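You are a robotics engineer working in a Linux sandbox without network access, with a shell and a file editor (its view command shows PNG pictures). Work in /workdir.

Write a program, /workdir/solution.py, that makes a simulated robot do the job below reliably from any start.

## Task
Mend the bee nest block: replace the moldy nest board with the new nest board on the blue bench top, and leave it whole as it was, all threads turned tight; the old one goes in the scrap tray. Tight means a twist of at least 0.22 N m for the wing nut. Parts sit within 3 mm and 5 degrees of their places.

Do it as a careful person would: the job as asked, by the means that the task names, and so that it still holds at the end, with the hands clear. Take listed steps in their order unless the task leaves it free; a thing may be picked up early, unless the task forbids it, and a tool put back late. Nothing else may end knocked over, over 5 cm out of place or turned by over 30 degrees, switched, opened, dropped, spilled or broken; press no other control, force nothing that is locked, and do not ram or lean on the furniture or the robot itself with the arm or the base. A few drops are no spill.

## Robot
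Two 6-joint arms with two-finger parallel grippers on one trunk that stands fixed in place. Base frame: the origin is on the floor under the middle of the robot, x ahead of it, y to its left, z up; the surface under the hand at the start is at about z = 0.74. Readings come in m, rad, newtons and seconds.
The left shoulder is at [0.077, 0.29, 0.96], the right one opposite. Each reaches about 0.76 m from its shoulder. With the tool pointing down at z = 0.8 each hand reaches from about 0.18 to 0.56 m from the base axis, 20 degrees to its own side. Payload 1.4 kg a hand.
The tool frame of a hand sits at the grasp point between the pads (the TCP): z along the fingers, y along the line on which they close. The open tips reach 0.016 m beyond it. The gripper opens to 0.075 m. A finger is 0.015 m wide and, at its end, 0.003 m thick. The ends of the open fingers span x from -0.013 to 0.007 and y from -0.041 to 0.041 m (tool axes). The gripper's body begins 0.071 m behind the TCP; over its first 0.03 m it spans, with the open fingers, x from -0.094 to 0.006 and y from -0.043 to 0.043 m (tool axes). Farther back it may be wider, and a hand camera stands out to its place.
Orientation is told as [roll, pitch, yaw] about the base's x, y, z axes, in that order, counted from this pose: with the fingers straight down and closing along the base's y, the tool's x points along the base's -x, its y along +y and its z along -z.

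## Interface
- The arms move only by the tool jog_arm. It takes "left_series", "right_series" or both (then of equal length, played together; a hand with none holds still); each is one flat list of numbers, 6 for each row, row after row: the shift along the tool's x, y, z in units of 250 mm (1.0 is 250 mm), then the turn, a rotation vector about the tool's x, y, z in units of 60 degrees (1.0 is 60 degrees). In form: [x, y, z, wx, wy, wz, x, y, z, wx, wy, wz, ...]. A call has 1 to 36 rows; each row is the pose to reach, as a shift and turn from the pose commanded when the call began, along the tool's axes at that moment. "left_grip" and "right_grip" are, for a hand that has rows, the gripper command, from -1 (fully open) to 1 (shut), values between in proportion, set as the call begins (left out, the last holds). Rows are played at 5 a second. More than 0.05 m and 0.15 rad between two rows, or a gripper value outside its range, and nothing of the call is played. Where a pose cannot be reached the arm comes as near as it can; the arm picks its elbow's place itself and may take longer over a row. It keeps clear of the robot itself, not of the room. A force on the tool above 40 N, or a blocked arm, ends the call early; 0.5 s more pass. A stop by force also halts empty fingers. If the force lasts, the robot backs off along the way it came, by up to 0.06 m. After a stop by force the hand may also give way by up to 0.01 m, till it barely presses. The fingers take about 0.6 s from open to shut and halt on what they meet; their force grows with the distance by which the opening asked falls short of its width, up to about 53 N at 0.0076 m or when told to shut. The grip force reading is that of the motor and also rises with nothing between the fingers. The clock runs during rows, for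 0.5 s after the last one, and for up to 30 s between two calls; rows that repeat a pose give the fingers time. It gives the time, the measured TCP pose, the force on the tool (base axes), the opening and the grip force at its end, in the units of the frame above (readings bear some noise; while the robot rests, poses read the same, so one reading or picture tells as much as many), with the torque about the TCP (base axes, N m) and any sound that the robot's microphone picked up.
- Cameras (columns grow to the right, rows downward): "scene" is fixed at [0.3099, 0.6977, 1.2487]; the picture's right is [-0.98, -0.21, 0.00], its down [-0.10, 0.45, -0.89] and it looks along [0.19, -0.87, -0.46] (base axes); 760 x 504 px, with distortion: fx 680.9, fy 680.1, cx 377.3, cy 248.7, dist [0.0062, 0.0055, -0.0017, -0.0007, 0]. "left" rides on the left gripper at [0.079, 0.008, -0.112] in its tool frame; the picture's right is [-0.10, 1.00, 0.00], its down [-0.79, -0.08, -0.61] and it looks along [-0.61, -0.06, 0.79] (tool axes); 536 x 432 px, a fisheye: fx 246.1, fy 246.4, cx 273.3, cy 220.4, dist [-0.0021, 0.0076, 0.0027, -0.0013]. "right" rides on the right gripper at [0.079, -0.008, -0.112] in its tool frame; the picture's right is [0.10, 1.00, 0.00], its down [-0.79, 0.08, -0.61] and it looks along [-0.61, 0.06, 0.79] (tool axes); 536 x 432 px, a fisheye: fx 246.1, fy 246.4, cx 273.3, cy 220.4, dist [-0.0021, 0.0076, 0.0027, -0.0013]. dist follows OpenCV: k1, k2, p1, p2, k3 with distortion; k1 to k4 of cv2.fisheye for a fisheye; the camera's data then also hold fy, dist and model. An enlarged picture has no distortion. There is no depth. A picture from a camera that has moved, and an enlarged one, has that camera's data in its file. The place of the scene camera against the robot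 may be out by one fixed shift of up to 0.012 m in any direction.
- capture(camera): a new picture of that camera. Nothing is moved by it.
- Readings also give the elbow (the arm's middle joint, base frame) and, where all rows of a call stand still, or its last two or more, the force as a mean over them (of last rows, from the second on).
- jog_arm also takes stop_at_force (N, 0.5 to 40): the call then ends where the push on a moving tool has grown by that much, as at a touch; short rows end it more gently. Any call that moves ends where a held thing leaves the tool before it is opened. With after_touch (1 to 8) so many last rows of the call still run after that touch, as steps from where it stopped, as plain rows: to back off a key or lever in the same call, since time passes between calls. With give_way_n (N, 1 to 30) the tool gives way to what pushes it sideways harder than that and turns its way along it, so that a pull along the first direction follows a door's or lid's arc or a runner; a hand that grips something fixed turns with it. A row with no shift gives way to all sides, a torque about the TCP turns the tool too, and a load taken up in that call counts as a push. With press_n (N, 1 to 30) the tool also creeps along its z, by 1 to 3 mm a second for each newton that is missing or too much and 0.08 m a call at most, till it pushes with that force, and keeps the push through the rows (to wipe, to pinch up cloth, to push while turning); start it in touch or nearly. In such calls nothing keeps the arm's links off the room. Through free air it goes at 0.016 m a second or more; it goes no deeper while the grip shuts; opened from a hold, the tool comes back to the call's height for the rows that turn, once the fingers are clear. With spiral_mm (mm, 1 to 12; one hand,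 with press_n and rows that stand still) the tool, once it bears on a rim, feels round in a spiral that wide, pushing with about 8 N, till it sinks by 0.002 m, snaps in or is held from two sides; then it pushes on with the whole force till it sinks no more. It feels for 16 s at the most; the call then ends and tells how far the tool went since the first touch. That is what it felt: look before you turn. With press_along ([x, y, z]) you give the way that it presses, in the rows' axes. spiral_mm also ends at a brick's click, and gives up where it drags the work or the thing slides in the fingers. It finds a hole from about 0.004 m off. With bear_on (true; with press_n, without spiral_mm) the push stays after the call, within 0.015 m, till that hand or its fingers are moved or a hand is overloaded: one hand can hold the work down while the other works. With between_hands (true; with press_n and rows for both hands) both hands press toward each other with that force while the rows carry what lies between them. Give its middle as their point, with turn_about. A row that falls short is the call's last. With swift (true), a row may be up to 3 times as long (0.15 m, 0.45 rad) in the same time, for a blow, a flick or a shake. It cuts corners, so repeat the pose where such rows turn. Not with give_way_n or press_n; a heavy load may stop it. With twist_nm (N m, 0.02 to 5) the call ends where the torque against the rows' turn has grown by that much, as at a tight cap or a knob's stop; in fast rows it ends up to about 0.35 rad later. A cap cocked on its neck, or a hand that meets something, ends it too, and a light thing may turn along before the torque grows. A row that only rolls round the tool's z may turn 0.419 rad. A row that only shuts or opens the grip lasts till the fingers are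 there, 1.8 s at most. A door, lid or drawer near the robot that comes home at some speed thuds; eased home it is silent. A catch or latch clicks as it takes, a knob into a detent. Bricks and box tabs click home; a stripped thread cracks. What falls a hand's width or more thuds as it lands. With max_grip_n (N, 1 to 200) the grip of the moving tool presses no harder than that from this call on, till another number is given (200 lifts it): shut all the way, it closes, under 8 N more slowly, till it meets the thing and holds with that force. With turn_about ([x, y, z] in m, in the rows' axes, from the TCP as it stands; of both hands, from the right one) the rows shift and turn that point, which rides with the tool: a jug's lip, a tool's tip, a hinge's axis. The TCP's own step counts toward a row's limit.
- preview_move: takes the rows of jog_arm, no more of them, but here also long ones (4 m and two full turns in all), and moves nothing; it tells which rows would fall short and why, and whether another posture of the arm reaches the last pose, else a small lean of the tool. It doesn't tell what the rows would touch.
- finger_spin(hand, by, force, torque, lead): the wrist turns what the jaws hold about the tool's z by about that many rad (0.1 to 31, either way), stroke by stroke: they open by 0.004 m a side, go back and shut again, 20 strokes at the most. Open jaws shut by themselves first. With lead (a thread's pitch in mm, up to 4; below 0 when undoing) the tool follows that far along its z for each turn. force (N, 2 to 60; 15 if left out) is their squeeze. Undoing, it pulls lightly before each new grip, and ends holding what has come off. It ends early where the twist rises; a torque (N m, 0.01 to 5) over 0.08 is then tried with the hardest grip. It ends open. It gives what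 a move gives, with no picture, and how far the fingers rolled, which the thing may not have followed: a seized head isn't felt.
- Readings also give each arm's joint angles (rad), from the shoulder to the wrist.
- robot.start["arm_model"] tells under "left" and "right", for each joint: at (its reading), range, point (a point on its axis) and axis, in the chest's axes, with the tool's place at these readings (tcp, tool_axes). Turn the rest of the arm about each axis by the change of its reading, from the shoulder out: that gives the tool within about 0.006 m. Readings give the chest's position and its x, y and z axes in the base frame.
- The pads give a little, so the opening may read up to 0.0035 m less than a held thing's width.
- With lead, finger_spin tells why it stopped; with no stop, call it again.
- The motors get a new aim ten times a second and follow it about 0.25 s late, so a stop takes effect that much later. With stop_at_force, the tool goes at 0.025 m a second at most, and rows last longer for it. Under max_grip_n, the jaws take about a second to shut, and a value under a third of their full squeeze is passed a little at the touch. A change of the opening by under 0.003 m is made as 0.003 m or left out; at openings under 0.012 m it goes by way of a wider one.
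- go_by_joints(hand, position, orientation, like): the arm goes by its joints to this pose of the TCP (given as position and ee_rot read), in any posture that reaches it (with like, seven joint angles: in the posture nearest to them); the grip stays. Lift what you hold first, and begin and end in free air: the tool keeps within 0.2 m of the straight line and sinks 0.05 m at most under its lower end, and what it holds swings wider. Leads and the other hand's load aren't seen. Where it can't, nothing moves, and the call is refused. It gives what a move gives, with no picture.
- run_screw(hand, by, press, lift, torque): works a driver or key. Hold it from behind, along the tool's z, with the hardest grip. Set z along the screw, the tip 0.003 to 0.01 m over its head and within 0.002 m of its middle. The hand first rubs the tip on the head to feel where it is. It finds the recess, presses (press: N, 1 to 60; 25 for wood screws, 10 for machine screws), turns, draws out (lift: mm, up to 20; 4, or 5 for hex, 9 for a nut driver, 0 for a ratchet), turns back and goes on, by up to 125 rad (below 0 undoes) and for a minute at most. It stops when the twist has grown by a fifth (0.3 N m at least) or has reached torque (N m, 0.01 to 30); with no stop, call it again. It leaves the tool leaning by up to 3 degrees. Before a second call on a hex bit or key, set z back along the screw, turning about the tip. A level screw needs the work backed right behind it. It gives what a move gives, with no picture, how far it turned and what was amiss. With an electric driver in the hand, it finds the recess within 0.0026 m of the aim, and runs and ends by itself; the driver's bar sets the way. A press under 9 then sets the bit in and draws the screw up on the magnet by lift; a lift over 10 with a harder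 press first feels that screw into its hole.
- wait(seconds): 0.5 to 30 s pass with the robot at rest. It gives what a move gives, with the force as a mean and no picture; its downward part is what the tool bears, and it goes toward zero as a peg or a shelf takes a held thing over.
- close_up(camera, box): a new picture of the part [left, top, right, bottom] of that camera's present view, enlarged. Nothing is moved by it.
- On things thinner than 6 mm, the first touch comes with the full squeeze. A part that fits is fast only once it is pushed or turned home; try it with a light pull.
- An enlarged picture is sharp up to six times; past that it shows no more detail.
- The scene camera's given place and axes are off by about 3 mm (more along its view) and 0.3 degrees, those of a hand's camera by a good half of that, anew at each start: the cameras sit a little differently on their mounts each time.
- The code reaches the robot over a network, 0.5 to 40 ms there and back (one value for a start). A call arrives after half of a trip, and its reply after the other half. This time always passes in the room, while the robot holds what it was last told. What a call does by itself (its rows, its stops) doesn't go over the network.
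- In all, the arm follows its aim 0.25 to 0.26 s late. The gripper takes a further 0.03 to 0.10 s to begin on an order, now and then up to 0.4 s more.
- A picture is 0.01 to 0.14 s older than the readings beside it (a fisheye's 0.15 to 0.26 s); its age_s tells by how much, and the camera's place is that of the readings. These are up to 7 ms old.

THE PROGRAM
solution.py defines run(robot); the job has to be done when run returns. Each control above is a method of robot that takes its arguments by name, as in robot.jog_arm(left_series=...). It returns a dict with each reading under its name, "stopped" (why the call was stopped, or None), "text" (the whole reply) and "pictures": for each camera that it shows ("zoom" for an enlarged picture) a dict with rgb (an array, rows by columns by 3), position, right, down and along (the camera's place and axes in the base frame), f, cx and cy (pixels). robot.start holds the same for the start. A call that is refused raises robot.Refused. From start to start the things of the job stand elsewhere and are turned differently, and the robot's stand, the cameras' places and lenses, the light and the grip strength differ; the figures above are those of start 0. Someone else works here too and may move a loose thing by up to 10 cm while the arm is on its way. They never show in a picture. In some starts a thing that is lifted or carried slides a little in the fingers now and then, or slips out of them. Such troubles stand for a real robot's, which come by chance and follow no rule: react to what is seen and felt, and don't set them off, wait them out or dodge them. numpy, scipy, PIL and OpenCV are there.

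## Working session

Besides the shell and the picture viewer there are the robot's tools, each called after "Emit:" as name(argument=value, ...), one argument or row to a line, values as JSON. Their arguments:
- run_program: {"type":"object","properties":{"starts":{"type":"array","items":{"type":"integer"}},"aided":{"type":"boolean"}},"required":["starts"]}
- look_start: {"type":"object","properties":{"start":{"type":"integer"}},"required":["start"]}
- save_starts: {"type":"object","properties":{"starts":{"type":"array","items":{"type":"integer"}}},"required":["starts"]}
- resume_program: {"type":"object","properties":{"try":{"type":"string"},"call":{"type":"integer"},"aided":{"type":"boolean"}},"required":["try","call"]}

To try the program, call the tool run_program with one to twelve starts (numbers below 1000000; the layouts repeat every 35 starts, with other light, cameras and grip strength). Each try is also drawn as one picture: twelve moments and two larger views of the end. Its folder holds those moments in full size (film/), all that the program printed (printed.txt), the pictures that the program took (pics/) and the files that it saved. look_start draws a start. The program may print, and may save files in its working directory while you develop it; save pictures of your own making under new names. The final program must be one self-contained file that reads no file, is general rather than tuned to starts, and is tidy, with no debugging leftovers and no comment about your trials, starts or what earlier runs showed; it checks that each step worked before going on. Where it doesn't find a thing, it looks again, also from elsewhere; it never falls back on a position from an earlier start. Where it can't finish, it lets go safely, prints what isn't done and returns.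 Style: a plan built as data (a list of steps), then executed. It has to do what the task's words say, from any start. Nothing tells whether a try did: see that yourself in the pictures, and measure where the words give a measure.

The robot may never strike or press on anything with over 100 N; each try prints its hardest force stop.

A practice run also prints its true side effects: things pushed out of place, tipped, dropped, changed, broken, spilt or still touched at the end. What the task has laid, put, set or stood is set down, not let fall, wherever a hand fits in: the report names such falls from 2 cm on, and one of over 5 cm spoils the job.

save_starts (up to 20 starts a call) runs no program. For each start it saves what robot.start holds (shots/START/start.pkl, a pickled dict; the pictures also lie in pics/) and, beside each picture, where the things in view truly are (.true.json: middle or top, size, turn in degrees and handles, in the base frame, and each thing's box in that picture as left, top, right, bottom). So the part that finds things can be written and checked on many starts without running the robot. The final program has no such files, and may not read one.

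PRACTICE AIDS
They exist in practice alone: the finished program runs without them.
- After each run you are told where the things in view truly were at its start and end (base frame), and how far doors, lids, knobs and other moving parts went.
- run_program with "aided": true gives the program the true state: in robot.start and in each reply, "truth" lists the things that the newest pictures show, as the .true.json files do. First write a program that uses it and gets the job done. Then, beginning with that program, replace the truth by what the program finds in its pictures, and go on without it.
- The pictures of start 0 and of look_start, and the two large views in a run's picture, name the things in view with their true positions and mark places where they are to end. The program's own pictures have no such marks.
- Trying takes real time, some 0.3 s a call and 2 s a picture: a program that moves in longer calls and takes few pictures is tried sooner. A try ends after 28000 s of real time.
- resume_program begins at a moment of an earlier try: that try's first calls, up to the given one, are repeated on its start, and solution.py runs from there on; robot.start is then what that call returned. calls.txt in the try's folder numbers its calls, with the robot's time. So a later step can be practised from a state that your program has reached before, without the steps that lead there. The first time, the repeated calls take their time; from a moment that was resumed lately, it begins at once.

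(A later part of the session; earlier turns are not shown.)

Emit:
run_program(
  starts=[259,260,261,262,263,264,265,266,267,268,269,270],
)

```text
start 259: the program ran to its end; ended at 1627 s after 934 calls; force stops 0; side effects: none; picture: runs/051_start259/film.png
truly, at the start (base frame, m): nest board middle [0.505, 0.085, 0.769], turned -30.0 degrees; nest board middle [0.505, 0.085, 0.784], turned -30.0 degrees; nest board middle [0.451, 0.322, 0.747], turned 76.0 degrees; nest board middle [0.505, 0.085, 0.814], turned -30.0 degrees; nest board middle [0.505, 0.085, 0.829], turned -30.0 degrees; roof board middle [0.505, 0.085, 0.845], turned -30.0 degrees; wing nut middle [0.476, 0.035, 0.862], turned -30.0 degrees; wing nut middle [0.534, 0.135, 0.862], turned -30.0 degrees; moldy nest board middle [0.505, 0.085, 0.799], turned -30.0 degrees; scrap tray top [0.537, -0.199, 0.744], turned -92.0 degrees; nest block foot middle [0.505, 0.085, 0.804], turned -30.0 degrees; escape cone middle [0.37, -0.35, 0.766], turned -90.0 degrees; scrap tray middle [0.537, -0.199, 0.751], turned -92.0 degrees; escape cone middle [0.37, -0.42, 0.766], turned -90.0 degrees
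truly, at the end (base frame, m): nest board middle [0.505, 0.084, 0.769], turned -30.0 degrees; nest board middle [0.505, 0.084, 0.784], turned -30.0 degrees; nest board middle [0.504, 0.084, 0.799], turned -30.0 degrees; nest board middle [0.504, 0.084, 0.814], turned -30.0 degrees; nest board middle [0.505, 0.084, 0.829], turned -30.0 degrees; roof board middle [0.506, 0.085, 0.844], turned -30.0 degrees; wing nut middle [0.476, 0.034, 0.862], turned 31.0 degrees; wing nut middle [0.534, 0.135, 0.862], turned 53.0 degrees; moldy nest board middle [0.535, -0.199, 0.751], turned -92.0 degrees; scrap tray top [0.537, -0.199, 0.744], turned -92.0 degrees; escape cone middle [0.37, -0.42, 0.766], turned -90.0 degrees; escape cone middle [0.37, -0.35, 0.766], turned -90.0 degrees; short batten middle [0.557, -0.43, 0.749], turned 0.0 degrees; short batten middle [0.557, -0.377, 0.749], turned 0.0 degrees; long batten middle [0.347, -0.735, 0.749], turned -90.0 degrees; mini hive roof middle [0.42, 0.7, 0.755], turned -90.0 degrees
done: find the things on the bench
done: tell which board is moldy
done: note where the block stands
done: bring the block within easy reach
done: take off wing nut 1
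done: take off wing nut 2
done: lay the roof aside
done: lay nest board 5 aside
done: lay nest board 4 aside
done: put the moldy board in the scrap tray
done: put the new nest board on the block
done: put nest board 4 on the block
done: put nest board 5 on the block
done: put the roof on the block
done: screw wing nut 1 on
done: screw wing nut 2 on
done: tighten wing nut 1
done: tighten wing nut 2
done: check that wing nut 1 is still tight
done: check that wing nut 2 is still tight
done: put the block back in its place
done: look the block over
done: put down whatever is still held
done: take the hands away
The nest block is mended.

start 260: the program ran to its end; ended at 1599 s after 936 calls; force stops 0; side effects: none; picture: runs/051_start260/film.png
truly, at the start (base frame, m): nest board middle [0.455, -0.015, 0.769], turned -30.0 degrees; nest board middle [0.455, -0.015, 0.784], turned -30.0 degrees; nest board middle [0.548, 0.159, 0.747], turned -108.0 degrees; nest board middle [0.455, -0.015, 0.814], turned -30.0 degrees; nest board middle [0.455, -0.015, 0.829], turned -30.0 degrees; roof board middle [0.455, -0.015, 0.845], turned -30.0 degrees; wing nut middle [0.426, -0.065, 0.862], turned -30.0 degrees; wing nut middle [0.484, 0.035, 0.862], turned -30.0 degrees; moldy nest board middle [0.455, -0.015, 0.799], turned -30.0 degrees; scrap tray top [0.427, -0.261, 0.744], turned -95.0 degrees; scrap tray middle [0.427, -0.261, 0.751], turned -95.0 degrees; nest block foot middle [0.455, -0.015, 0.804], turned -30.0 degrees; escape cone middle [0.32, -0.45, 0.766], turned -90.0 degrees
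truly, at the end (base frame, m): nest board middle [0.454, -0.015, 0.769], turned -30.0 degrees; nest board middle [0.454, -0.015, 0.784], turned -30.0 degrees; nest board middle [0.454, -0.015, 0.799], turned 150.0 degrees; nest board middle [0.455, -0.015, 0.814], turned -30.0 degrees; nest board middle [0.454, -0.015, 0.829], turned -30.0 degrees; roof board middle [0.455, -0.015, 0.844], turned -30.0 degrees; wing nut middle [0.426, -0.065, 0.862], turned -75.0 degrees; wing nut middle [0.484, 0.036, 0.862], turned 37.0 degrees; moldy nest board middle [0.427, -0.263, 0.751], turned -95.0 degrees; scrap tray top [0.427, -0.261, 0.744], turned -95.0 degrees; escape cone middle [0.32, -0.45, 0.766], turned -90.0 degrees; escape cone middle [0.32, -0.52, 0.766], turned -90.0 degrees; mini hive roof middle [0.37, 0.6, 0.755], turned -90.0 degrees; scrap tray middle [0.427, -0.261, 0.751], turned -95.0 degrees; frame feeder middle [0.55, 0.482, 0.795], turned -90.0 degrees; mini frame middle [0.55, 0.527, 0.795], turned -90.0 degrees
done: find the things on the bench
done: tell which board is moldy
done: note where the block stands
done: bring the block within easy reach
trying to take off wing nut 1: the fingers missed wing nut 1
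done: take off wing nut 1
done: take off wing nut 2
done: lay the roof aside
done: lay nest board 5 aside
done: lay nest board 4 aside
done: put the moldy board in the scrap tray
done: put the new nest board on the block
done: put nest board 4 on the block
done: put nest board 5 on the block
done: put the roof on the block
done: screw wing nut 1 on
trying to screw wing nut 2 on: wing nut 2 is not where it was
trying to screw wing nut 2 on: wing nut 2 is not where it was
done: screw wing nut 2 on
done: tighten wing nut 1
done: tighten wing nut 2
done: check that wing nut 1 is still tight
done: check that wing nut 2 is still tight
done: put the block back in its place
done: look the block over
done: put down whatever is still held
done: take the hands away
The nest block is mended.

start 261: the program ran to its end; ended at 882 s after 529 calls; force stops 2, the hardest at 40 N; side effects: none; picture: runs/051_start261/film.png
truly, at the start (base frame, m): nest board middle [0.505, 0.135, 0.769], turned -30.0 degrees; nest board middle [0.505, 0.135, 0.784], turned -30.0 degrees; nest board middle [0.605, 0.367, 0.747], turned -86.0 degrees; nest board middle [0.505, 0.135, 0.814], turned -30.0 degrees; nest board middle [0.505, 0.135, 0.829], turned -30.0 degrees; roof board middle [0.505, 0.135, 0.845], turned -30.0 degrees; wing nut middle [0.476, 0.085, 0.862], turned -30.0 degrees; wing nut middle [0.534, 0.185, 0.862], turned -30.0 degrees; moldy nest board middle [0.505, 0.135, 0.799], turned -30.0 degrees; scrap tray top [0.469, -0.144, 0.744], turned -68.0 degrees; nest block foot middle [0.505, 0.135, 0.804], turned -30.0 degrees; scrap tray middle [0.469, -0.144, 0.751], turned -68.0 degrees; escape cone middle [0.37, -0.3, 0.766], turned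 -90.0 degrees; escape cone middle [0.37, -0.37, 0.766], turned -90.0 degrees
truly, at the end (base frame, m): nest board middle [0.469, 0.12, 0.769], turned -28.0 degrees; nest board middle [0.469, 0.119, 0.784], turned -28.0 degrees; nest board middle [0.661, 0.263, 0.747], turned -32.0 degrees; nest board middle [0.448, 0.354, 0.778], turned 2.0 degrees; nest board middle [0.456, 0.353, 0.763], turned 10.0 degrees; roof board middle [0.458, 0.352, 0.748], turned 10.0 degrees; wing nut middle [0.358, 0.173, 0.749], turned -120.0 degrees; wing nut middle [0.396, 0.254, 0.749], turned -120.0 degrees; moldy nest board middle [0.465, -0.145, 0.751], turned -68.0 degrees; scrap tray top [0.469, -0.144, 0.744], turned -68.0 degrees; escape cone middle [0.37, -0.37, 0.766], turned -90.0 degrees; escape cone middle [0.37, -0.3, 0.766], turned -90.0 degrees; long batten middle [0.347, -0.685, 0.749], turned -90.0 degrees; long batten middle [0.4, -0.685, 0.749], turned -90.0 degrees; short batten middle [0.557, -0.38, 0.749], turned 0.0 degrees; short batten middle [0.557, -0.327, 0.749], turned 0.0 degrees
commanded pose is now the measured one
trying to put the new nest board on the block: the new nest board is not where it was
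trying to put the new nest board on the block: something holds the left arm back
trying to put the new nest board on the block: something holds the left arm back
trying to put the new nest board on the block: something holds the left arm back
trying to put the new nest board on the block: the new nest board is not where it was
trying to put the new nest board on the block: the left arm stopped short: stopped in row 2 (left hand): the force on the tool passed its limit at 40 N (the readings are from after the stop); the commanded pose is now the measured one
trying to put the new nest board on the block: the fingers did not get round the new nest board
trying to put the new nest board on the block: the fingers did not get round the new nest board
trying to put the new nest board on the block: something holds the left arm back
trying to put the new nest board on the block: something holds the left arm back
trying to put the new nest board on the block: something holds the left arm back
trying to put the new nest board on the block: no hand can get at the new nest board
trying to put the new nest board on the block: no hand can get at the new nest board
trying to put the new nest board on the block: no hand can get at the new nest board
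trying to put the new nest board on the block: no hand can get at the new nest board
trying to put the new nest board on the block: no hand can get at the new nest board
trying to put the new nest board on the block: no hand can get at the new nest board
trying to put the new nest board on the block: no hand can get at the new nest board
trying to put the new nest board on the block: no hand can get at the new nest board
trying to put the new nest board on the block: no hand can get at the new nest board
trying to put the new nest board on the block: no hand can get at the new nest board
trying to put the new nest board on the block: no hand can get at the new nest board
not done: put the new nest board on the block; put nest board 4 on the block; put nest board 5 on the block; put the roof on the block; screw wing nut 1 on; screw wing nut 2 on; tighten wing nut 1; tighten wing nut 2; check that wing nut 1 is still tight; check that wing nut 2 is still tight; put the block back in its place; look the block over
done: put down whatever is still held
done: take the hands away
The nest block is not mended.

start 262: the program ran to its end; ended at 1436 s after 881 calls; force stops 0; side effects: none; picture: runs/051_start262/film.png
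truly, at the start (base frame, m): nest board middle [0.455, 0.085, 0.769], turned -30.0 degrees; nest board middle [0.455, 0.085, 0.784], turned -30.0 degrees; nest board middle [0.5, 0.267, 0.747], turned 76.0 degrees; nest board middle [0.455, 0.085, 0.814], turned -30.0 degrees; nest board middle [0.455, 0.085, 0.829], turned -30.0 degrees; roof board middle [0.455, 0.085, 0.845], turned -30.0 degrees; wing nut middle [0.426, 0.035, 0.862], turned -30.0 degrees; wing nut middle [0.484, 0.135, 0.862], turned -30.0 degrees; moldy nest board middle [0.455, 0.085, 0.799], turned -30.0 degrees; scrap tray top [0.507, -0.14, 0.744], turned -84.0 degrees; nest block foot middle [0.455, 0.085, 0.804], turned -30.0 degrees; escape cone middle [0.32, -0.35, 0.766], turned -90.0 degrees; scrap tray middle [0.507, -0.14, 0.751], turned -84.0 degrees; escape cone middle [0.32, -0.42, 0.766], turned -90.0 degrees
truly, at the end (base frame, m): nest board middle [0.456, 0.085, 0.769], turned -30.0 degrees; nest board middle [0.456, 0.085, 0.784], turned -30.0 degrees; nest board middle [0.456, 0.085, 0.799], turned -30.0 degrees; nest board middle [0.456, 0.085, 0.814], turned -30.0 degrees; nest board middle [0.456, 0.085, 0.829], turned -30.0 degrees; roof board middle [0.456, 0.085, 0.844], turned -30.0 degrees; wing nut middle [0.427, 0.034, 0.862], turned 15.0 degrees; wing nut middle [0.484, 0.135, 0.862], turned -135.0 degrees; moldy nest board middle [0.507, -0.141, 0.751], turned -83.0 degrees; scrap tray top [0.507, -0.14, 0.744], turned -84.0 degrees; escape cone middle [0.32, -0.42, 0.766], turned -90.0 degrees; escape cone middle [0.32, -0.35, 0.766], turned -90.0 degrees; short batten middle [0.507, -0.43, 0.749], turned 0.0 degrees; short batten middle [0.507,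 -0.377, 0.749], turned 0.0 degrees; long batten middle [0.297, -0.735, 0.749], turned -90.0 degrees; mini hive roof middle [0.37, 0.7, 0.755], turned -90.0 degrees
done: find the things on the bench
done: tell which board is moldy
done: note where the block stands
done: bring the block within easy reach
trying to take off wing nut 1: the left arm stopped short: stopped in row 3 (left hand): the held thing left the tool; the commanded pose is now the measured one
done: take off wing nut 1
done: take off wing nut 2
done: lay the roof aside
done: lay nest board 5 aside
done: lay nest board 4 aside
trying to put the moldy board in the scrap tray: the moldy board sticks on the rods
done: put the moldy board in the scrap tray
done: put the new nest board on the block
done: put nest board 4 on the block
done: put nest board 5 on the block
done: put the roof on the block
done: screw wing nut 1 on
done: screw wing nut 2 on
done: tighten wing nut 1
done: tighten wing nut 2
done: check that wing nut 1 is still tight
done: check that wing nut 2 is still tight
done: put the block back in its place
done: look the block over
done: put down whatever is still held
done: take the hands away
The nest block is mended.

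start 263: the program ran to its end; ended at 1508 s after 917 calls; force stops 0; side effects: none; picture: runs/051_start263/film.png
truly, at the start (base frame, m): nest board middle [0.505, 0.135, 0.769], turned -30.0 degrees; nest board middle [0.505, 0.135, 0.784], turned -30.0 degrees; nest board middle [0.458, 0.361, 0.747], turned 8.0 degrees; nest board middle [0.505, 0.135, 0.814], turned -30.0 degrees; nest board middle [0.505, 0.135, 0.829], turned -30.0 degrees; roof board middle [0.505, 0.135, 0.845], turned -30.0 degrees; wing nut middle [0.476, 0.085, 0.862], turned -30.0 degrees; wing nut middle [0.534, 0.185, 0.862], turned -30.0 degrees; moldy nest board middle [0.505, 0.135, 0.799], turned -30.0 degrees; scrap tray top [0.478, -0.116, 0.744], turned -109.0 degrees; scrap tray middle [0.478, -0.116, 0.751], turned -109.0 degrees; nest block foot middle [0.505, 0.135, 0.804], turned -30.0 degrees; escape cone middle [0.37, -0.3, 0.766], turned -90.0 degrees; escape cone middle [0.37, -0.37, 0.766], turned -90.0 degrees
truly, at the end (base frame, m): nest board middle [0.505, 0.135, 0.769], turned -30.0 degrees; nest board middle [0.505, 0.135, 0.784], turned -30.0 degrees; nest board middle [0.505, 0.135, 0.799], turned -30.0 degrees; nest board middle [0.504, 0.135, 0.814], turned -30.0 degrees; nest board middle [0.504, 0.135, 0.829], turned -30.0 degrees; roof board middle [0.504, 0.135, 0.844], turned -30.0 degrees; wing nut middle [0.476, 0.085, 0.862], turned -141.0 degrees; wing nut middle [0.534, 0.185, 0.862], turned 48.0 degrees; moldy nest board middle [0.467, -0.112, 0.751], turned -108.0 degrees; scrap tray top [0.478, -0.116, 0.744], turned -109.0 degrees; escape cone middle [0.37, -0.37, 0.766], turned -90.0 degrees; escape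 cone middle [0.37, -0.3, 0.766], turned -90.0 degrees; long batten middle [0.347, -0.685, 0.749], turned -90.0 degrees; long batten middle [0.4, -0.685, 0.749], turned -90.0 degrees; short batten middle [0.557, -0.38, 0.749], turned 0.0 degrees; short batten middle [0.557, -0.327, 0.749], turned 0.0 degrees
done: find the things on the bench
done: tell which board is moldy
done: note where the block stands
done: bring the block within easy reach
done: take off wing nut 1
done: take off wing nut 2
done: lay the roof aside
done: lay nest board 5 aside
done: lay nest board 4 aside
done: put the moldy board in the scrap tray
done: put the new nest board on the block
done: put nest board 4 on the block
done: put nest board 5 on the block
done: put the roof on the block
done: screw wing nut 1 on
done: screw wing nut 2 on
done: tighten wing nut 1
done: tighten wing nut 2
done: check that wing nut 1 is still tight
done: check that wing nut 2 is still tight
done: put the block back in its place
done: look the block over
done: put down whatever is still held
done: take the hands away
The nest block is mended.

start 264: the program ran to its end; ended at 1606 s after 1269 calls; force stops 0; side effects: none; picture: runs/051_start264/film.png
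truly, at the start (base frame, m): nest board middle [0.405, -0.015, 0.769], turned -30.0 degrees; nest board middle [0.405, -0.015, 0.784], turned -30.0 degrees; nest board middle [0.39, 0.189, 0.747], turned 30.0 degrees; nest board middle [0.405, -0.015, 0.814], turned -30.0 degrees; nest board middle [0.405, -0.015, 0.829], turned -30.0 degrees; roof board middle [0.405, -0.015, 0.845], turned -30.0 degrees; wing nut middle [0.376, -0.065, 0.862], turned -30.0 degrees; wing nut middle [0.434, 0.035, 0.862], turned -30.0 degrees; moldy nest board middle [0.405, -0.015, 0.799], turned -30.0 degrees; scrap tray top [0.525, -0.27, 0.744], turned -79.0 degrees; nest block foot middle [0.405, -0.015, 0.804], turned -30.0 degrees; scrap tray middle [0.525, -0.27, 0.751], turned -79.0 degrees; escape cone middle [0.27, -0.45, 0.766], turned -90.0 degrees; leaflet middle [0.699, 0.069, 0.873], turned -90.0 degrees; short batten middle [0.457, -0.477, 0.749], turned 0.0 degrees; escape cone middle [0.27, -0.52, 0.766], turned -90.0 degrees
truly, at the end (base frame, m): nest board middle [0.404, -0.013, 0.769], turned -29.0 degrees; nest board middle [0.404, -0.013, 0.784], turned -29.0 degrees; nest board middle [0.404, -0.013, 0.799], turned -29.0 degrees; nest board middle [0.548, -0.035, 0.747], turned 159.0 degrees; nest board middle [0.509, 0.177, 0.763], turned 9.0 degrees; roof board middle [0.509, 0.177, 0.748], turned 9.0 degrees; wing nut middle [0.29, -0.142, 0.749], turned 120.0 degrees; wing nut middle [0.31, 0.083, 0.749], turned -140.0 degrees; moldy nest board middle [0.524, -0.268, 0.751], turned -79.0 degrees; scrap tray top [0.525, -0.27, 0.744], turned -79.0 degrees; escape cone middle [0.27, -0.45, 0.766], turned -90.0 degrees; escape cone middle [0.27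, -0.52, 0.766], turned -90.0 degrees; mini hive roof middle [0.32, 0.6, 0.755], turned -90.0 degrees; short batten middle [0.457, -0.477, 0.749], turned 0.0 degrees; frame feeder middle [0.5, 0.482, 0.795], turned -90.0 degrees; mini frame middle [0.5, 0.527, 0.795], turned -90.0 degrees
done: take off wing nut 1
done: take off wing nut 2
done: lay the roof aside
done: lay nest board 5 aside
done: lay nest board 4 aside
done: put the moldy board in the scrap tray
done: put the new nest board on the block
trying to put nest board 4 on the block: the left arm stopped short: stopped in row 17 (left hand): the held thing left the tool; the commanded pose is now the measured one
trying to put nest board 4 on the block: nest board 4 is not where it was
trying to put nest board 4 on the block: nest board 4 is not where it was
trying to put nest board 4 on the block: nest board 4 is not where it was
trying to put nest board 4 on the block: nest board 4 is not where it was
trying to put nest board 4 on the block: nest board 4 is not where it was
trying to put nest board 4 on the block: nest board 4 is not where it was
trying to put nest board 4 on the block: nest board 4 is not where it was
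trying to put nest board 4 on the block: nest board 4 is not where it was
trying to put nest board 4 on the block: nest board 4 is not where it was
trying to put nest board 4 on the block: nest board 4 is not where it was
trying to put nest board 4 on the block: nest board 4 is not where it was
trying to put nest board 4 on the block: nest board 4 is not where it was
trying to put nest board 4 on the block: nest board 4 is not where it was
trying to put nest board 4 on the block: nest board 4 is not where it was
trying to put nest board 4 on the block: nest board 4 is not where it was
trying to put nest board 4 on the block: nest board 4 is not where it was
trying to put nest board 4 on the block: nest board 4 is not where it was
trying to put nest board 4 on the block: nest board 4 is not where it was
trying to put nest board 4 on the block: nest board 4 is not where it was
trying to put nest board 4 on the block: nest board 4 is not where it was
trying to put nest board 4 on the block: nest board 4 is not where it was
trying to put nest board 4 on the block: nest board 4 is not where it was
trying to put nest board 4 on the block: nest board 4 is not where it was
not done: put nest board 4 on the block; put nest board 5 on the block; put the roof on the block; screw wing nut 1 on; screw wing nut 2 on; tighten wing nut 1; tighten wing nut 2; check that wing nut 1 is still tight; check that wing nut 2 is still tight; put the block back in its place; look the block over
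done: put down whatever is still held
done: take the hands away
The nest block is not mended.

start 265: the program ran to its end; ended at 1413 s after 837 calls; force stops 0; side effects: none; picture: runs/051_start265/film.png
truly, at the start (base frame, m): nest board middle [0.405, -0.015, 0.769], turned -30.0 degrees; nest board middle [0.405, -0.015, 0.784], turned -30.0 degrees; nest board middle [0.475, 0.204, 0.747], turned 112.0 degrees; nest board middle [0.405, -0.015, 0.814], turned -30.0 degrees; nest board middle [0.405, -0.015, 0.829], turned -30.0 degrees; roof board middle [0.405, -0.015, 0.845], turned -30.0 degrees; wing nut middle [0.376, -0.065, 0.862], turned -30.0 degrees; wing nut middle [0.434, 0.035, 0.862], turned -30.0 degrees; moldy nest board middle [0.405, -0.015, 0.799], turned -30.0 degrees; scrap tray top [0.492, -0.267, 0.744], turned -108.0 degrees; nest block foot middle [0.405, -0.015, 0.804], turned -30.0 degrees; scrap tray middle [0.492, -0.267, 0.751], turned -108.0 degrees; escape cone middle [0.27, -0.45, 0.766], turned -90.0 degrees; escape cone middle [0.27, -0.52, 0.766], turned -90.0 degrees; short batten middle [0.457, -0.477, 0.749], turned 0.0 degrees
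truly, at the end (base frame, m): nest board middle [0.404, -0.014, 0.769], turned -30.0 degrees; nest board middle [0.404, -0.014, 0.784], turned -30.0 degrees; nest board middle [0.404, -0.014, 0.799], turned -30.0 degrees; nest board middle [0.405, -0.014, 0.814], turned -30.0 degrees; nest board middle [0.405, -0.014, 0.829], turned -30.0 degrees; roof board middle [0.405, -0.014, 0.844], turned -30.0 degrees; wing nut middle [0.376, -0.064, 0.862], turned -81.0 degrees; wing nut middle [0.434, 0.036, 0.862], turned 33.0 degrees; moldy nest board middle [0.493, -0.266, 0.751], turned -108.0 degrees; scrap tray top [0.492, -0.267, 0.744], turned -108.0 degrees; escape cone middle [0.27, -0.45, 0.766], turned -90.0 degrees; escape cone middle [0.27, -0.52, 0.766], turned -90.0 degrees; mini hive roof middle [0.32, 0.6, 0.755], turned -90.0 degrees; short batten middle [0.457, -0.477, 0.749], turned 0.0 degrees; frame feeder middle [0.5, 0.482, 0.795], turned -90.0 degrees; mini frame middle [0.5, 0.527, 0.795], turned -90.0 degrees
done: find the things on the bench
done: tell which board is moldy
done: note where the block stands
done: bring the block within easy reach
done: take off wing nut 1
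done: take off wing nut 2
done: lay the roof aside
done: lay nest board 5 aside
done: lay nest board 4 aside
done: put the moldy board in the scrap tray
done: put the new nest board on the block
done: put nest board 4 on the block
done: put nest board 5 on the block
done: put the roof on the block
done: screw wing nut 1 on
done: screw wing nut 2 on
done: tighten wing nut 1
done: tighten wing nut 2
done: check that wing nut 1 is still tight
done: check that wing nut 2 is still tight
done: put the block back in its place
done: look the block over
done: put down whatever is still held
done: take the hands away
The nest block is mended.

start 266: the program ran to its end; ended at 1357 s after 803 calls; force stops 0; side effects: none; picture: runs/051_start266/film.png
truly, at the start (base frame, m): nest board middle [0.355, 0.085, 0.769], turned -30.0 degrees; nest board middle [0.355, 0.085, 0.784], turned -30.0 degrees; nest board middle [0.348, 0.283, 0.747], turned -56.0 degrees; nest board middle [0.355, 0.085, 0.814], turned -30.0 degrees; nest board middle [0.355, 0.085, 0.829], turned -30.0 degrees; roof board middle [0.355, 0.085, 0.845], turned -30.0 degrees; wing nut middle [0.326, 0.035, 0.862], turned -30.0 degrees; wing nut middle [0.384, 0.135, 0.862], turned -30.0 degrees; moldy nest board middle [0.355, 0.085, 0.799], turned -30.0 degrees; scrap tray top [0.456, -0.143, 0.744], turned -89.0 degrees; nest block foot middle [0.355, 0.085, 0.804], turned -30.0 degrees; scrap tray middle [0.456, -0.143, 0.751], turned -89.0 degrees; escape cone middle [0.22, -0.35, 0.766], turned -90.0 degrees; frame feeder middle [0.45, 0.582, 0.795], turned -90.0 degrees; short batten middle [0.407, -0.377, 0.749], turned 0.0 degrees; leaflet middle [0.695, 0.115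, 0.873], turned -85.0 degrees
truly, at the end (base frame, m): nest board middle [0.355, 0.086, 0.769], turned -30.0 degrees; nest board middle [0.355, 0.086, 0.784], turned -30.0 degrees; nest board middle [0.355, 0.085, 0.799], turned -30.0 degrees; nest board middle [0.355, 0.086, 0.814], turned -30.0 degrees; nest board middle [0.355, 0.086, 0.829], turned -30.0 degrees; roof board middle [0.355, 0.086, 0.844], turned -30.0 degrees; wing nut middle [0.326, 0.035, 0.862], turned 22.0 degrees; wing nut middle [0.384, 0.136, 0.862], turned 53.0 degrees; moldy nest board middle [0.456, -0.147, 0.751], turned -89.0 degrees; scrap tray top [0.456, -0.143, 0.744], turned -89.0 degrees; escape cone middle [0.22, -0.42, 0.766], turned -90.0 degrees; escape cone middle [0.22, -0.35, 0.766], turned -90.0 degrees; short batten middle [0.407, -0.43, 0.749], turned 0.0 degrees; short batten middle [0.407, -0.377, 0.749], turned 0.0 degrees; frame feeder middle [0.45, 0.582, 0.795], turned -90.0 degrees; mini frame middle [0.45, 0.627, 0.795], turned -90.0 degrees
done: find the things on the bench
done: tell which board is moldy
done: note where the block stands
done: bring the block within easy reach
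done: take off wing nut 1
done: take off wing nut 2
done: lay the roof aside
done: lay nest board 5 aside
done: lay nest board 4 aside
done: put the moldy board in the scrap tray
done: put the new nest board on the block
done: put nest board 4 on the block
done: put nest board 5 on the block
done: put the roof on the block
done: screw wing nut 1 on
done: screw wing nut 2 on
done: tighten wing nut 1
done: tighten wing nut 2
done: check that wing nut 1 is still tight
done: check that wing nut 2 is still tight
done: put the block back in its place
done: look the block over
done: put down whatever is still held
done: take the hands away
The nest block is mended.

start 267: the program ran to its end; ended at 1512 s after 897 calls; force stops 0; side effects: none; picture: runs/051_start267/film.png
truly, at the start (base frame, m): nest board middle [0.455, -0.065, 0.769], turned -30.0 degrees; nest board middle [0.455, -0.065, 0.784], turned -30.0 degrees; nest board middle [0.525, 0.107, 0.747], turned 106.0 degrees; nest board middle [0.455, -0.065, 0.814], turned -30.0 degrees; nest board middle [0.455, -0.065, 0.829], turned -30.0 degrees; roof board middle [0.455, -0.065, 0.845], turned -30.0 degrees; wing nut middle [0.426, -0.115, 0.862], turned -30.0 degrees; wing nut middle [0.484, -0.015, 0.862], turned -30.0 degrees; moldy nest board middle [0.455, -0.065, 0.799], turned -30.0 degrees; scrap tray top [0.419, -0.304, 0.744], turned -110.0 degrees; nest block foot middle [0.455, -0.065, 0.804], turned -30.0 degrees; scrap tray middle [0.419, -0.304, 0.751], turned -110.0 degrees; escape cone middle [0.32, -0.5, 0.766], turned -90.0 degrees
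truly, at the end (base frame, m): nest board middle [0.454, -0.067, 0.769], turned -30.0 degrees; nest board middle [0.454, -0.067, 0.784], turned -30.0 degrees; nest board middle [0.454, -0.067, 0.799], turned -30.0 degrees; nest board middle [0.454, -0.068, 0.814], turned -30.0 degrees; nest board middle [0.454, -0.068, 0.829], turned -30.0 degrees; roof board middle [0.454, -0.067, 0.844], turned -30.0 degrees; wing nut middle [0.425, -0.118, 0.862], turned 98.0 degrees; wing nut middle [0.484, -0.017, 0.862], turned 113.0 degrees; moldy nest board middle [0.417, -0.304, 0.751], turned -110.0 degrees; scrap tray top [0.419, -0.304, 0.744], turned -110.0 degrees; escape cone middle [0.32, -0.5, 0.766], turned -90.0 degrees; escape cone middle [0.32, -0.57, 0.766], turned -90.0 degrees; mini hive roof middle [0.37, 0.55, 0.755], turned -90.0 degrees; scrap tray middle [0.419, -0.304, 0.751], turned -110.0 degrees; mini frame middle [0.55, 0.477, 0.795], turned -90.0 degrees; frame feeder middle [0.55, 0.432, 0.795], turned -90.0 degrees
done: find the things on the bench
done: tell which board is moldy
done: note where the block stands
done: bring the block within easy reach
done: take off wing nut 1
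done: take off wing nut 2
done: lay the roof aside
done: lay nest board 5 aside
done: lay nest board 4 aside
done: put the moldy board in the scrap tray
done: put the new nest board on the block
done: put nest board 4 on the block
done: put nest board 5 on the block
done: put the roof on the block
done: screw wing nut 1 on
done: screw wing nut 2 on
done: tighten wing nut 1
done: tighten wing nut 2
done: check that wing nut 1 is still tight
done: check that wing nut 2 is still tight
done: put the block back in its place
done: look the block over
done: put down whatever is still held
done: take the hands away
The nest block is mended.

start 268: the program ran to its end; ended at 1428 s after 843 calls; force stops 0; side effects: none; picture: runs/051_start268/film.png
truly, at the start (base frame, m): nest board middle [0.455, 0.085, 0.769], turned -30.0 degrees; nest board middle [0.455, 0.085, 0.784], turned -30.0 degrees; nest board middle [0.387, 0.39, 0.747], turned -160.0 degrees; nest board middle [0.455, 0.085, 0.814], turned -30.0 degrees; nest board middle [0.455, 0.085, 0.829], turned -30.0 degrees; roof board middle [0.455, 0.085, 0.845], turned -30.0 degrees; wing nut middle [0.426, 0.035, 0.862], turned -30.0 degrees; wing nut middle [0.484, 0.135, 0.862], turned -30.0 degrees; moldy nest board middle [0.455, 0.085, 0.799], turned -30.0 degrees; scrap tray top [0.453, -0.123, 0.744], turned -86.0 degrees; nest block foot middle [0.455, 0.085, 0.804], turned -30.0 degrees; scrap tray middle [0.453, -0.123, 0.751], turned -86.0 degrees; escape cone middle [0.32, -0.35, 0.766], turned -90.0 degrees
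truly, at the end (base frame, m): nest board middle [0.455, 0.087, 0.769], turned -30.0 degrees; nest board middle [0.455, 0.087, 0.784], turned -30.0 degrees; nest board middle [0.455, 0.087, 0.799], turned 150.0 degrees; nest board middle [0.455, 0.087, 0.814], turned -30.0 degrees; nest board middle [0.455, 0.087, 0.829], turned -30.0 degrees; roof board middle [0.455, 0.087, 0.844], turned -30.0 degrees; wing nut middle [0.425, 0.037, 0.862], turned 31.0 degrees; wing nut middle [0.484, 0.137, 0.862], turned 51.0 degrees; moldy nest board middle [0.451, -0.123, 0.751], turned -86.0 degrees; scrap tray top [0.453, -0.123, 0.744], turned -86.0 degrees; escape cone middle [0.32, -0.42, 0.766], turned -90.0 degrees; escape cone middle [0.32, -0.35, 0.766], turned -90.0 degrees; short batten middle [0.507, -0.43, 0.749], turned 0.0 degrees; short batten middle [0.507, -0.377, 0.749], turned 0.0 degrees; long batten middle [0.297, -0.735, 0.749], turned -90.0 degrees; mini hive roof middle [0.37, 0.7, 0.755], turned -90.0 degrees
done: find the things on the bench
done: tell which board is moldy
done: note where the block stands
done: bring the block within easy reach
done: take off wing nut 1
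done: take off wing nut 2
done: lay the roof aside
done: lay nest board 5 aside
done: lay nest board 4 aside
done: put the moldy board in the scrap tray
done: put the new nest board on the block
done: put nest board 4 on the block
done: put nest board 5 on the block
done: put the roof on the block
done: screw wing nut 1 on
done: screw wing nut 2 on
done: tighten wing nut 1
done: tighten wing nut 2
done: check that wing nut 1 is still tight
done: check that wing nut 2 is still tight
done: put the block back in its place
done: look the block over
done: put down whatever is still held
done: take the hands away
The nest block is mended.

start 269: the program ran to its end; ended at 1411 s after 848 calls; force stops 0; side effects: none; picture: runs/051_start269/film.png
truly, at the start (base frame, m): nest board middle [0.405, 0.035, 0.769], turned -30.0 degrees; nest board middle [0.405, 0.035, 0.784], turned -30.0 degrees; nest board middle [0.474, 0.254, 0.747], turned 141.0 degrees; nest board middle [0.405, 0.035, 0.814], turned -30.0 degrees; nest board middle [0.405, 0.035, 0.829], turned -30.0 degrees; roof board middle [0.405, 0.035, 0.845], turned -30.0 degrees; wing nut middle [0.376, -0.015, 0.862], turned -30.0 degrees; wing nut middle [0.434, 0.085, 0.862], turned -30.0 degrees; moldy nest board middle [0.405, 0.035, 0.799], turned -30.0 degrees; scrap tray top [0.421, -0.232, 0.744], turned -75.0 degrees; nest block foot middle [0.405, 0.035, 0.804], turned -30.0 degrees; scrap tray middle [0.421, -0.232, 0.751], turned -75.0 degrees; escape cone middle [0.27, -0.4, 0.766], turned -90.0 degrees
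truly, at the end (base frame, m): nest board middle [0.404, 0.036, 0.769], turned -30.0 degrees; nest board middle [0.404, 0.036, 0.784], turned -30.0 degrees; nest board middle [0.404, 0.036, 0.799], turned 150.0 degrees; nest board middle [0.405, 0.036, 0.814], turned -30.0 degrees; nest board middle [0.405, 0.036, 0.829], turned -30.0 degrees; roof board middle [0.405, 0.036, 0.844], turned -30.0 degrees; wing nut middle [0.375, -0.014, 0.862], turned 30.0 degrees; wing nut middle [0.433, 0.086, 0.862], turned 47.0 degrees; moldy nest board middle [0.422, -0.235, 0.751], turned -75.0 degrees; scrap tray top [0.421, -0.232, 0.744], turned -75.0 degrees; escape cone middle [0.27, -0.4, 0.766], turned -90.0 degrees; escape cone middle [0.27, -0.47, 0.766], turned -90.0 degrees; short batten middle [0.457, -0.427, 0.749], turned 0.0 degrees; mini hive roof middle [0.32, 0.65, 0.755], turned -90.0 degrees; short batten middle [0.457, -0.48, 0.749], turned 0.0 degrees; frame feeder middle [0.5, 0.533, 0.795], turned -90.0 degrees
done: find the things on the bench
done: tell which board is moldy
done: note where the block stands
done: bring the block within easy reach
done: take off wing nut 1
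done: take off wing nut 2
done: lay the roof aside
done: lay nest board 5 aside
done: lay nest board 4 aside
done: put the moldy board in the scrap tray
done: put the new nest board on the block
done: put nest board 4 on the block
done: put nest board 5 on the block
done: put the roof on the block
done: screw wing nut 1 on
done: screw wing nut 2 on
done: tighten wing nut 1
done: tighten wing nut 2
done: check that wing nut 1 is still tight
done: check that wing nut 2 is still tight
done: put the block back in its place
done: look the block over
done: put down whatever is still held
done: take the hands away
The nest block is mended.

start 270: the program ran to its end; ended at 1560 s after 898 calls; force stops 0; side effects: none; picture: runs/051_start270/film.png
truly, at the start (base frame, m): nest board middle [0.505, -0.065, 0.769], turned -30.0 degrees; nest board middle [0.505, -0.065, 0.784], turned -30.0 degrees; nest board middle [0.428, 0.141, 0.747], turned -96.0 degrees; nest board middle [0.505, -0.065, 0.814], turned -30.0 degrees; nest board middle [0.505, -0.065, 0.829], turned -30.0 degrees; roof board middle [0.505, -0.065, 0.845], turned -30.0 degrees; wing nut middle [0.476, -0.115, 0.862], turned -30.0 degrees; wing nut middle [0.534, -0.015, 0.862], turned -30.0 degrees; moldy nest board middle [0.505, -0.065, 0.799], turned -30.0 degrees; scrap tray top [0.539, -0.292, 0.744], turned -73.0 degrees; nest block foot middle [0.505, -0.065, 0.804], turned -30.0 degrees; scrap tray middle [0.539, -0.292, 0.751], turned -73.0 degrees; escape cone middle [0.37, -0.5, 0.766], turned -90.0 degrees
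truly, at the end (base frame, m): nest board middle [0.505, -0.064, 0.769], turned -30.0 degrees; nest board middle [0.505, -0.064, 0.784], turned -30.0 degrees; nest board middle [0.505, -0.065, 0.799], turned 150.0 degrees; nest board middle [0.505, -0.065, 0.814], turned -30.0 degrees; nest board middle [0.505, -0.065, 0.829], turned -30.0 degrees; roof board middle [0.505, -0.065, 0.844], turned -30.0 degrees; wing nut middle [0.476, -0.115, 0.862], turned -78.0 degrees; wing nut middle [0.534, -0.014, 0.862], turned 31.0 degrees; moldy nest board middle [0.539, -0.293, 0.751], turned -73.0 degrees; scrap tray top [0.539, -0.292, 0.744], turned -73.0 degrees; escape cone middle [0.37, -0.5, 0.766], turned -90.0 degrees; escape cone middle [0.37, -0.57, 0.766], turned -90.0 degrees; mini hive roof middle [0.42, 0.55, 0.755], turned -90.0 degrees; frame feeder middle [0.6, 0.432, 0.795], turned -90.0 degrees; mini frame middle [0.6, 0.477, 0.795], turned -90.0 degrees; scrap tray middle [0.539, -0.292, 0.751], turned -73.0 degrees
done: find the things on the bench
done: tell which board is moldy
done: note where the block stands
done: bring the block within easy reach
done: take off wing nut 1
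done: take off wing nut 2
done: lay the roof aside
done: lay nest board 5 aside
done: lay nest board 4 aside
done: put the moldy board in the scrap tray
done: put the new nest board on the block
done: put nest board 4 on the block
done: put nest board 5 on the block
done: put the roof on the block
done: screw wing nut 1 on
trying to screw wing nut 2 on: wing nut 2 is not where it was
done: screw wing nut 2 on
done: tighten wing nut 1
done: tighten wing nut 2
done: check that wing nut 1 is still tight
done: check that wing nut 2 is still tight
done: put the block back in its place
done: look the block over
done: put down whatever is still held
done: take the hands away
The nest block is mended.
```

```bash
cd /workdir; sed -n 1,22p runs/051_start261/printed.txt | cut -c1-200; ls runs/051_start261/pics | grep -v json | tail -75 | tr '\n' ' '; echo; head -5 runs/051_start261/calls.txt; ls runs/051_start261; ls runs/051_start264/pics | grep -v "json\|zoom" | tr '\n' ' ' | cut -c1-1200
```

```text
done: find the things on the bench
done: tell which board is moldy
done: note where the block stands
done: bring the block within easy reach
done: take off wing nut 1
done: take off wing nut 2
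done: lay the roof aside
done: lay nest board 5 aside
done: lay nest board 4 aside
done: put the moldy board in the scrap tray
trying to put the new nest board on the block: the new nest board is not where it was
trying to put the new nest board on the block: the right arm stopped short: stopped in row 2 (left hand): the force on the tool passed its limit at 40 N (the readings are from after the stop); the com
trying to put the new nest board on the block: the new nest board is not where it was
trying to put the new nest board on the block: something holds the left arm back
trying to put the new nest board on the block: something holds the left arm back
trying to put the new nest board on the block: something holds the left arm back
trying to put the new nest board on the block: the new nest board is not where it was
trying to put the new nest board on the block: the left arm stopped short: stopped in row 2 (left hand): the force on the tool passed its limit at 40 N (the readings are from after the stop); the comm
trying to put the new nest board on the block: the fingers did not get round the new nest board
trying to put the new nest board on the block: the fingers did not get round the new nest board
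trying to put the new nest board on the block: something holds the left arm back
trying to put the new nest board on the block: something holds the left arm back
292_zoom.png 294_zoom.png 296_zoom.png 305_zoom.png 308_zoom.png 315_zoom.png 317_zoom.png 319_zoom.png 321_zoom.png 332_zoom.png 334_zoom.png 341_zoom.png 343_zoom.png 345_zoom.png 348_zoom.png 358_zoom.png 360_zoom.png 367_zoom.png 371_zoom.png 373_zoom.png 375_zoom.png 382_zoom.png 383_zoom.png 386_zoom.png 387_zoom.png 398_zoom.png 400_zoom.png 402_zoom.png 411_zoom.png 414_zoom.png 415_zoom.png 424_left.png 425_zoom.png 426_zoom.png 427_zoom.png 428_zoom.png 430_zoom.png 431_zoom.png 435_left.png 436_zoom.png 437_zoom.png 438_zoom.png 439_zoom.png 464_zoom.png 465_zoom.png 474_left.png 475_zoom.png 476_zoom.png 477_zoom.png 478_zoom.png 479_zoom.png 480_zoom.png 481_zoom.png 482_zoom.png 483_zoom.png 484_zoom.png 485_zoom.png 486_zoom.png 487_zoom.png 488_zoom.png 489_zoom.png 491_left.png 492_zoom.png 493_zoom.png 494_zoom.png 495_zoom.png 498_zoom.png 500_zoom.png 502_zoom.png 503_zoom.png 511_zoom.png 512_zoom.png 514_zoom.png 516_zoom.png 517_zoom.png 
1 0.8 s go_by_joints
2 4.7 s jog_arm
3 5.4 s go_by_joints
4 7.1 s jog_arm
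5 7.1 s capture
calls.txt
film
film.png
pics
printed.txt
solution.py
000_left.png 000_right.png 000_scene.png 006_left.png 013_left.png 018_right.png 022_right.png 026_right.png 1003_right.png 1008_right.png 1021_right.png 1031_left.png 1047_right.png 1052_right.png 1061_right.png 1071_left.png 1082_right.png 1087_right.png 1096_right.png 1106_left.png 1116_left.png 1127_right.png 1132_right.png 1141_right.png 1147_left.png 1166_right.png 1171_right.png 1180_right.png 1187_left.png 1198_right.png 1203_right.png 1212_right.png 1222_left.png 1231_left.png 1246_right.png 1251_right.png 1264_right.png 1271_left.png 1286_right.png 1291_right.png 1300_right.png 1310_left.png 429_left.png 456_left.png 482_left.png 505_right.png 510_right.png 520_right.png 526_left.png 541_right.png 546_right.png 560_right.png 566_left.png 575_left.png 589_right.png 598_right.png 607_right.png 617_left.png 631_right.png 643_right.png 652_right.png 659_right.png 665_left.png 679_right.png 691_right.png 700_right.png 705_right.png 712_left.png 723_right.png 728_right.png 733_right.png 743_left.png 752_left.png 764_right.png 769_right.png 778_right.png 784_left.png 793_left.png 811_right.png 816_right.png 825_right.png 835_left.png 846_right.png 851_right.png 857_right.png 867
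```

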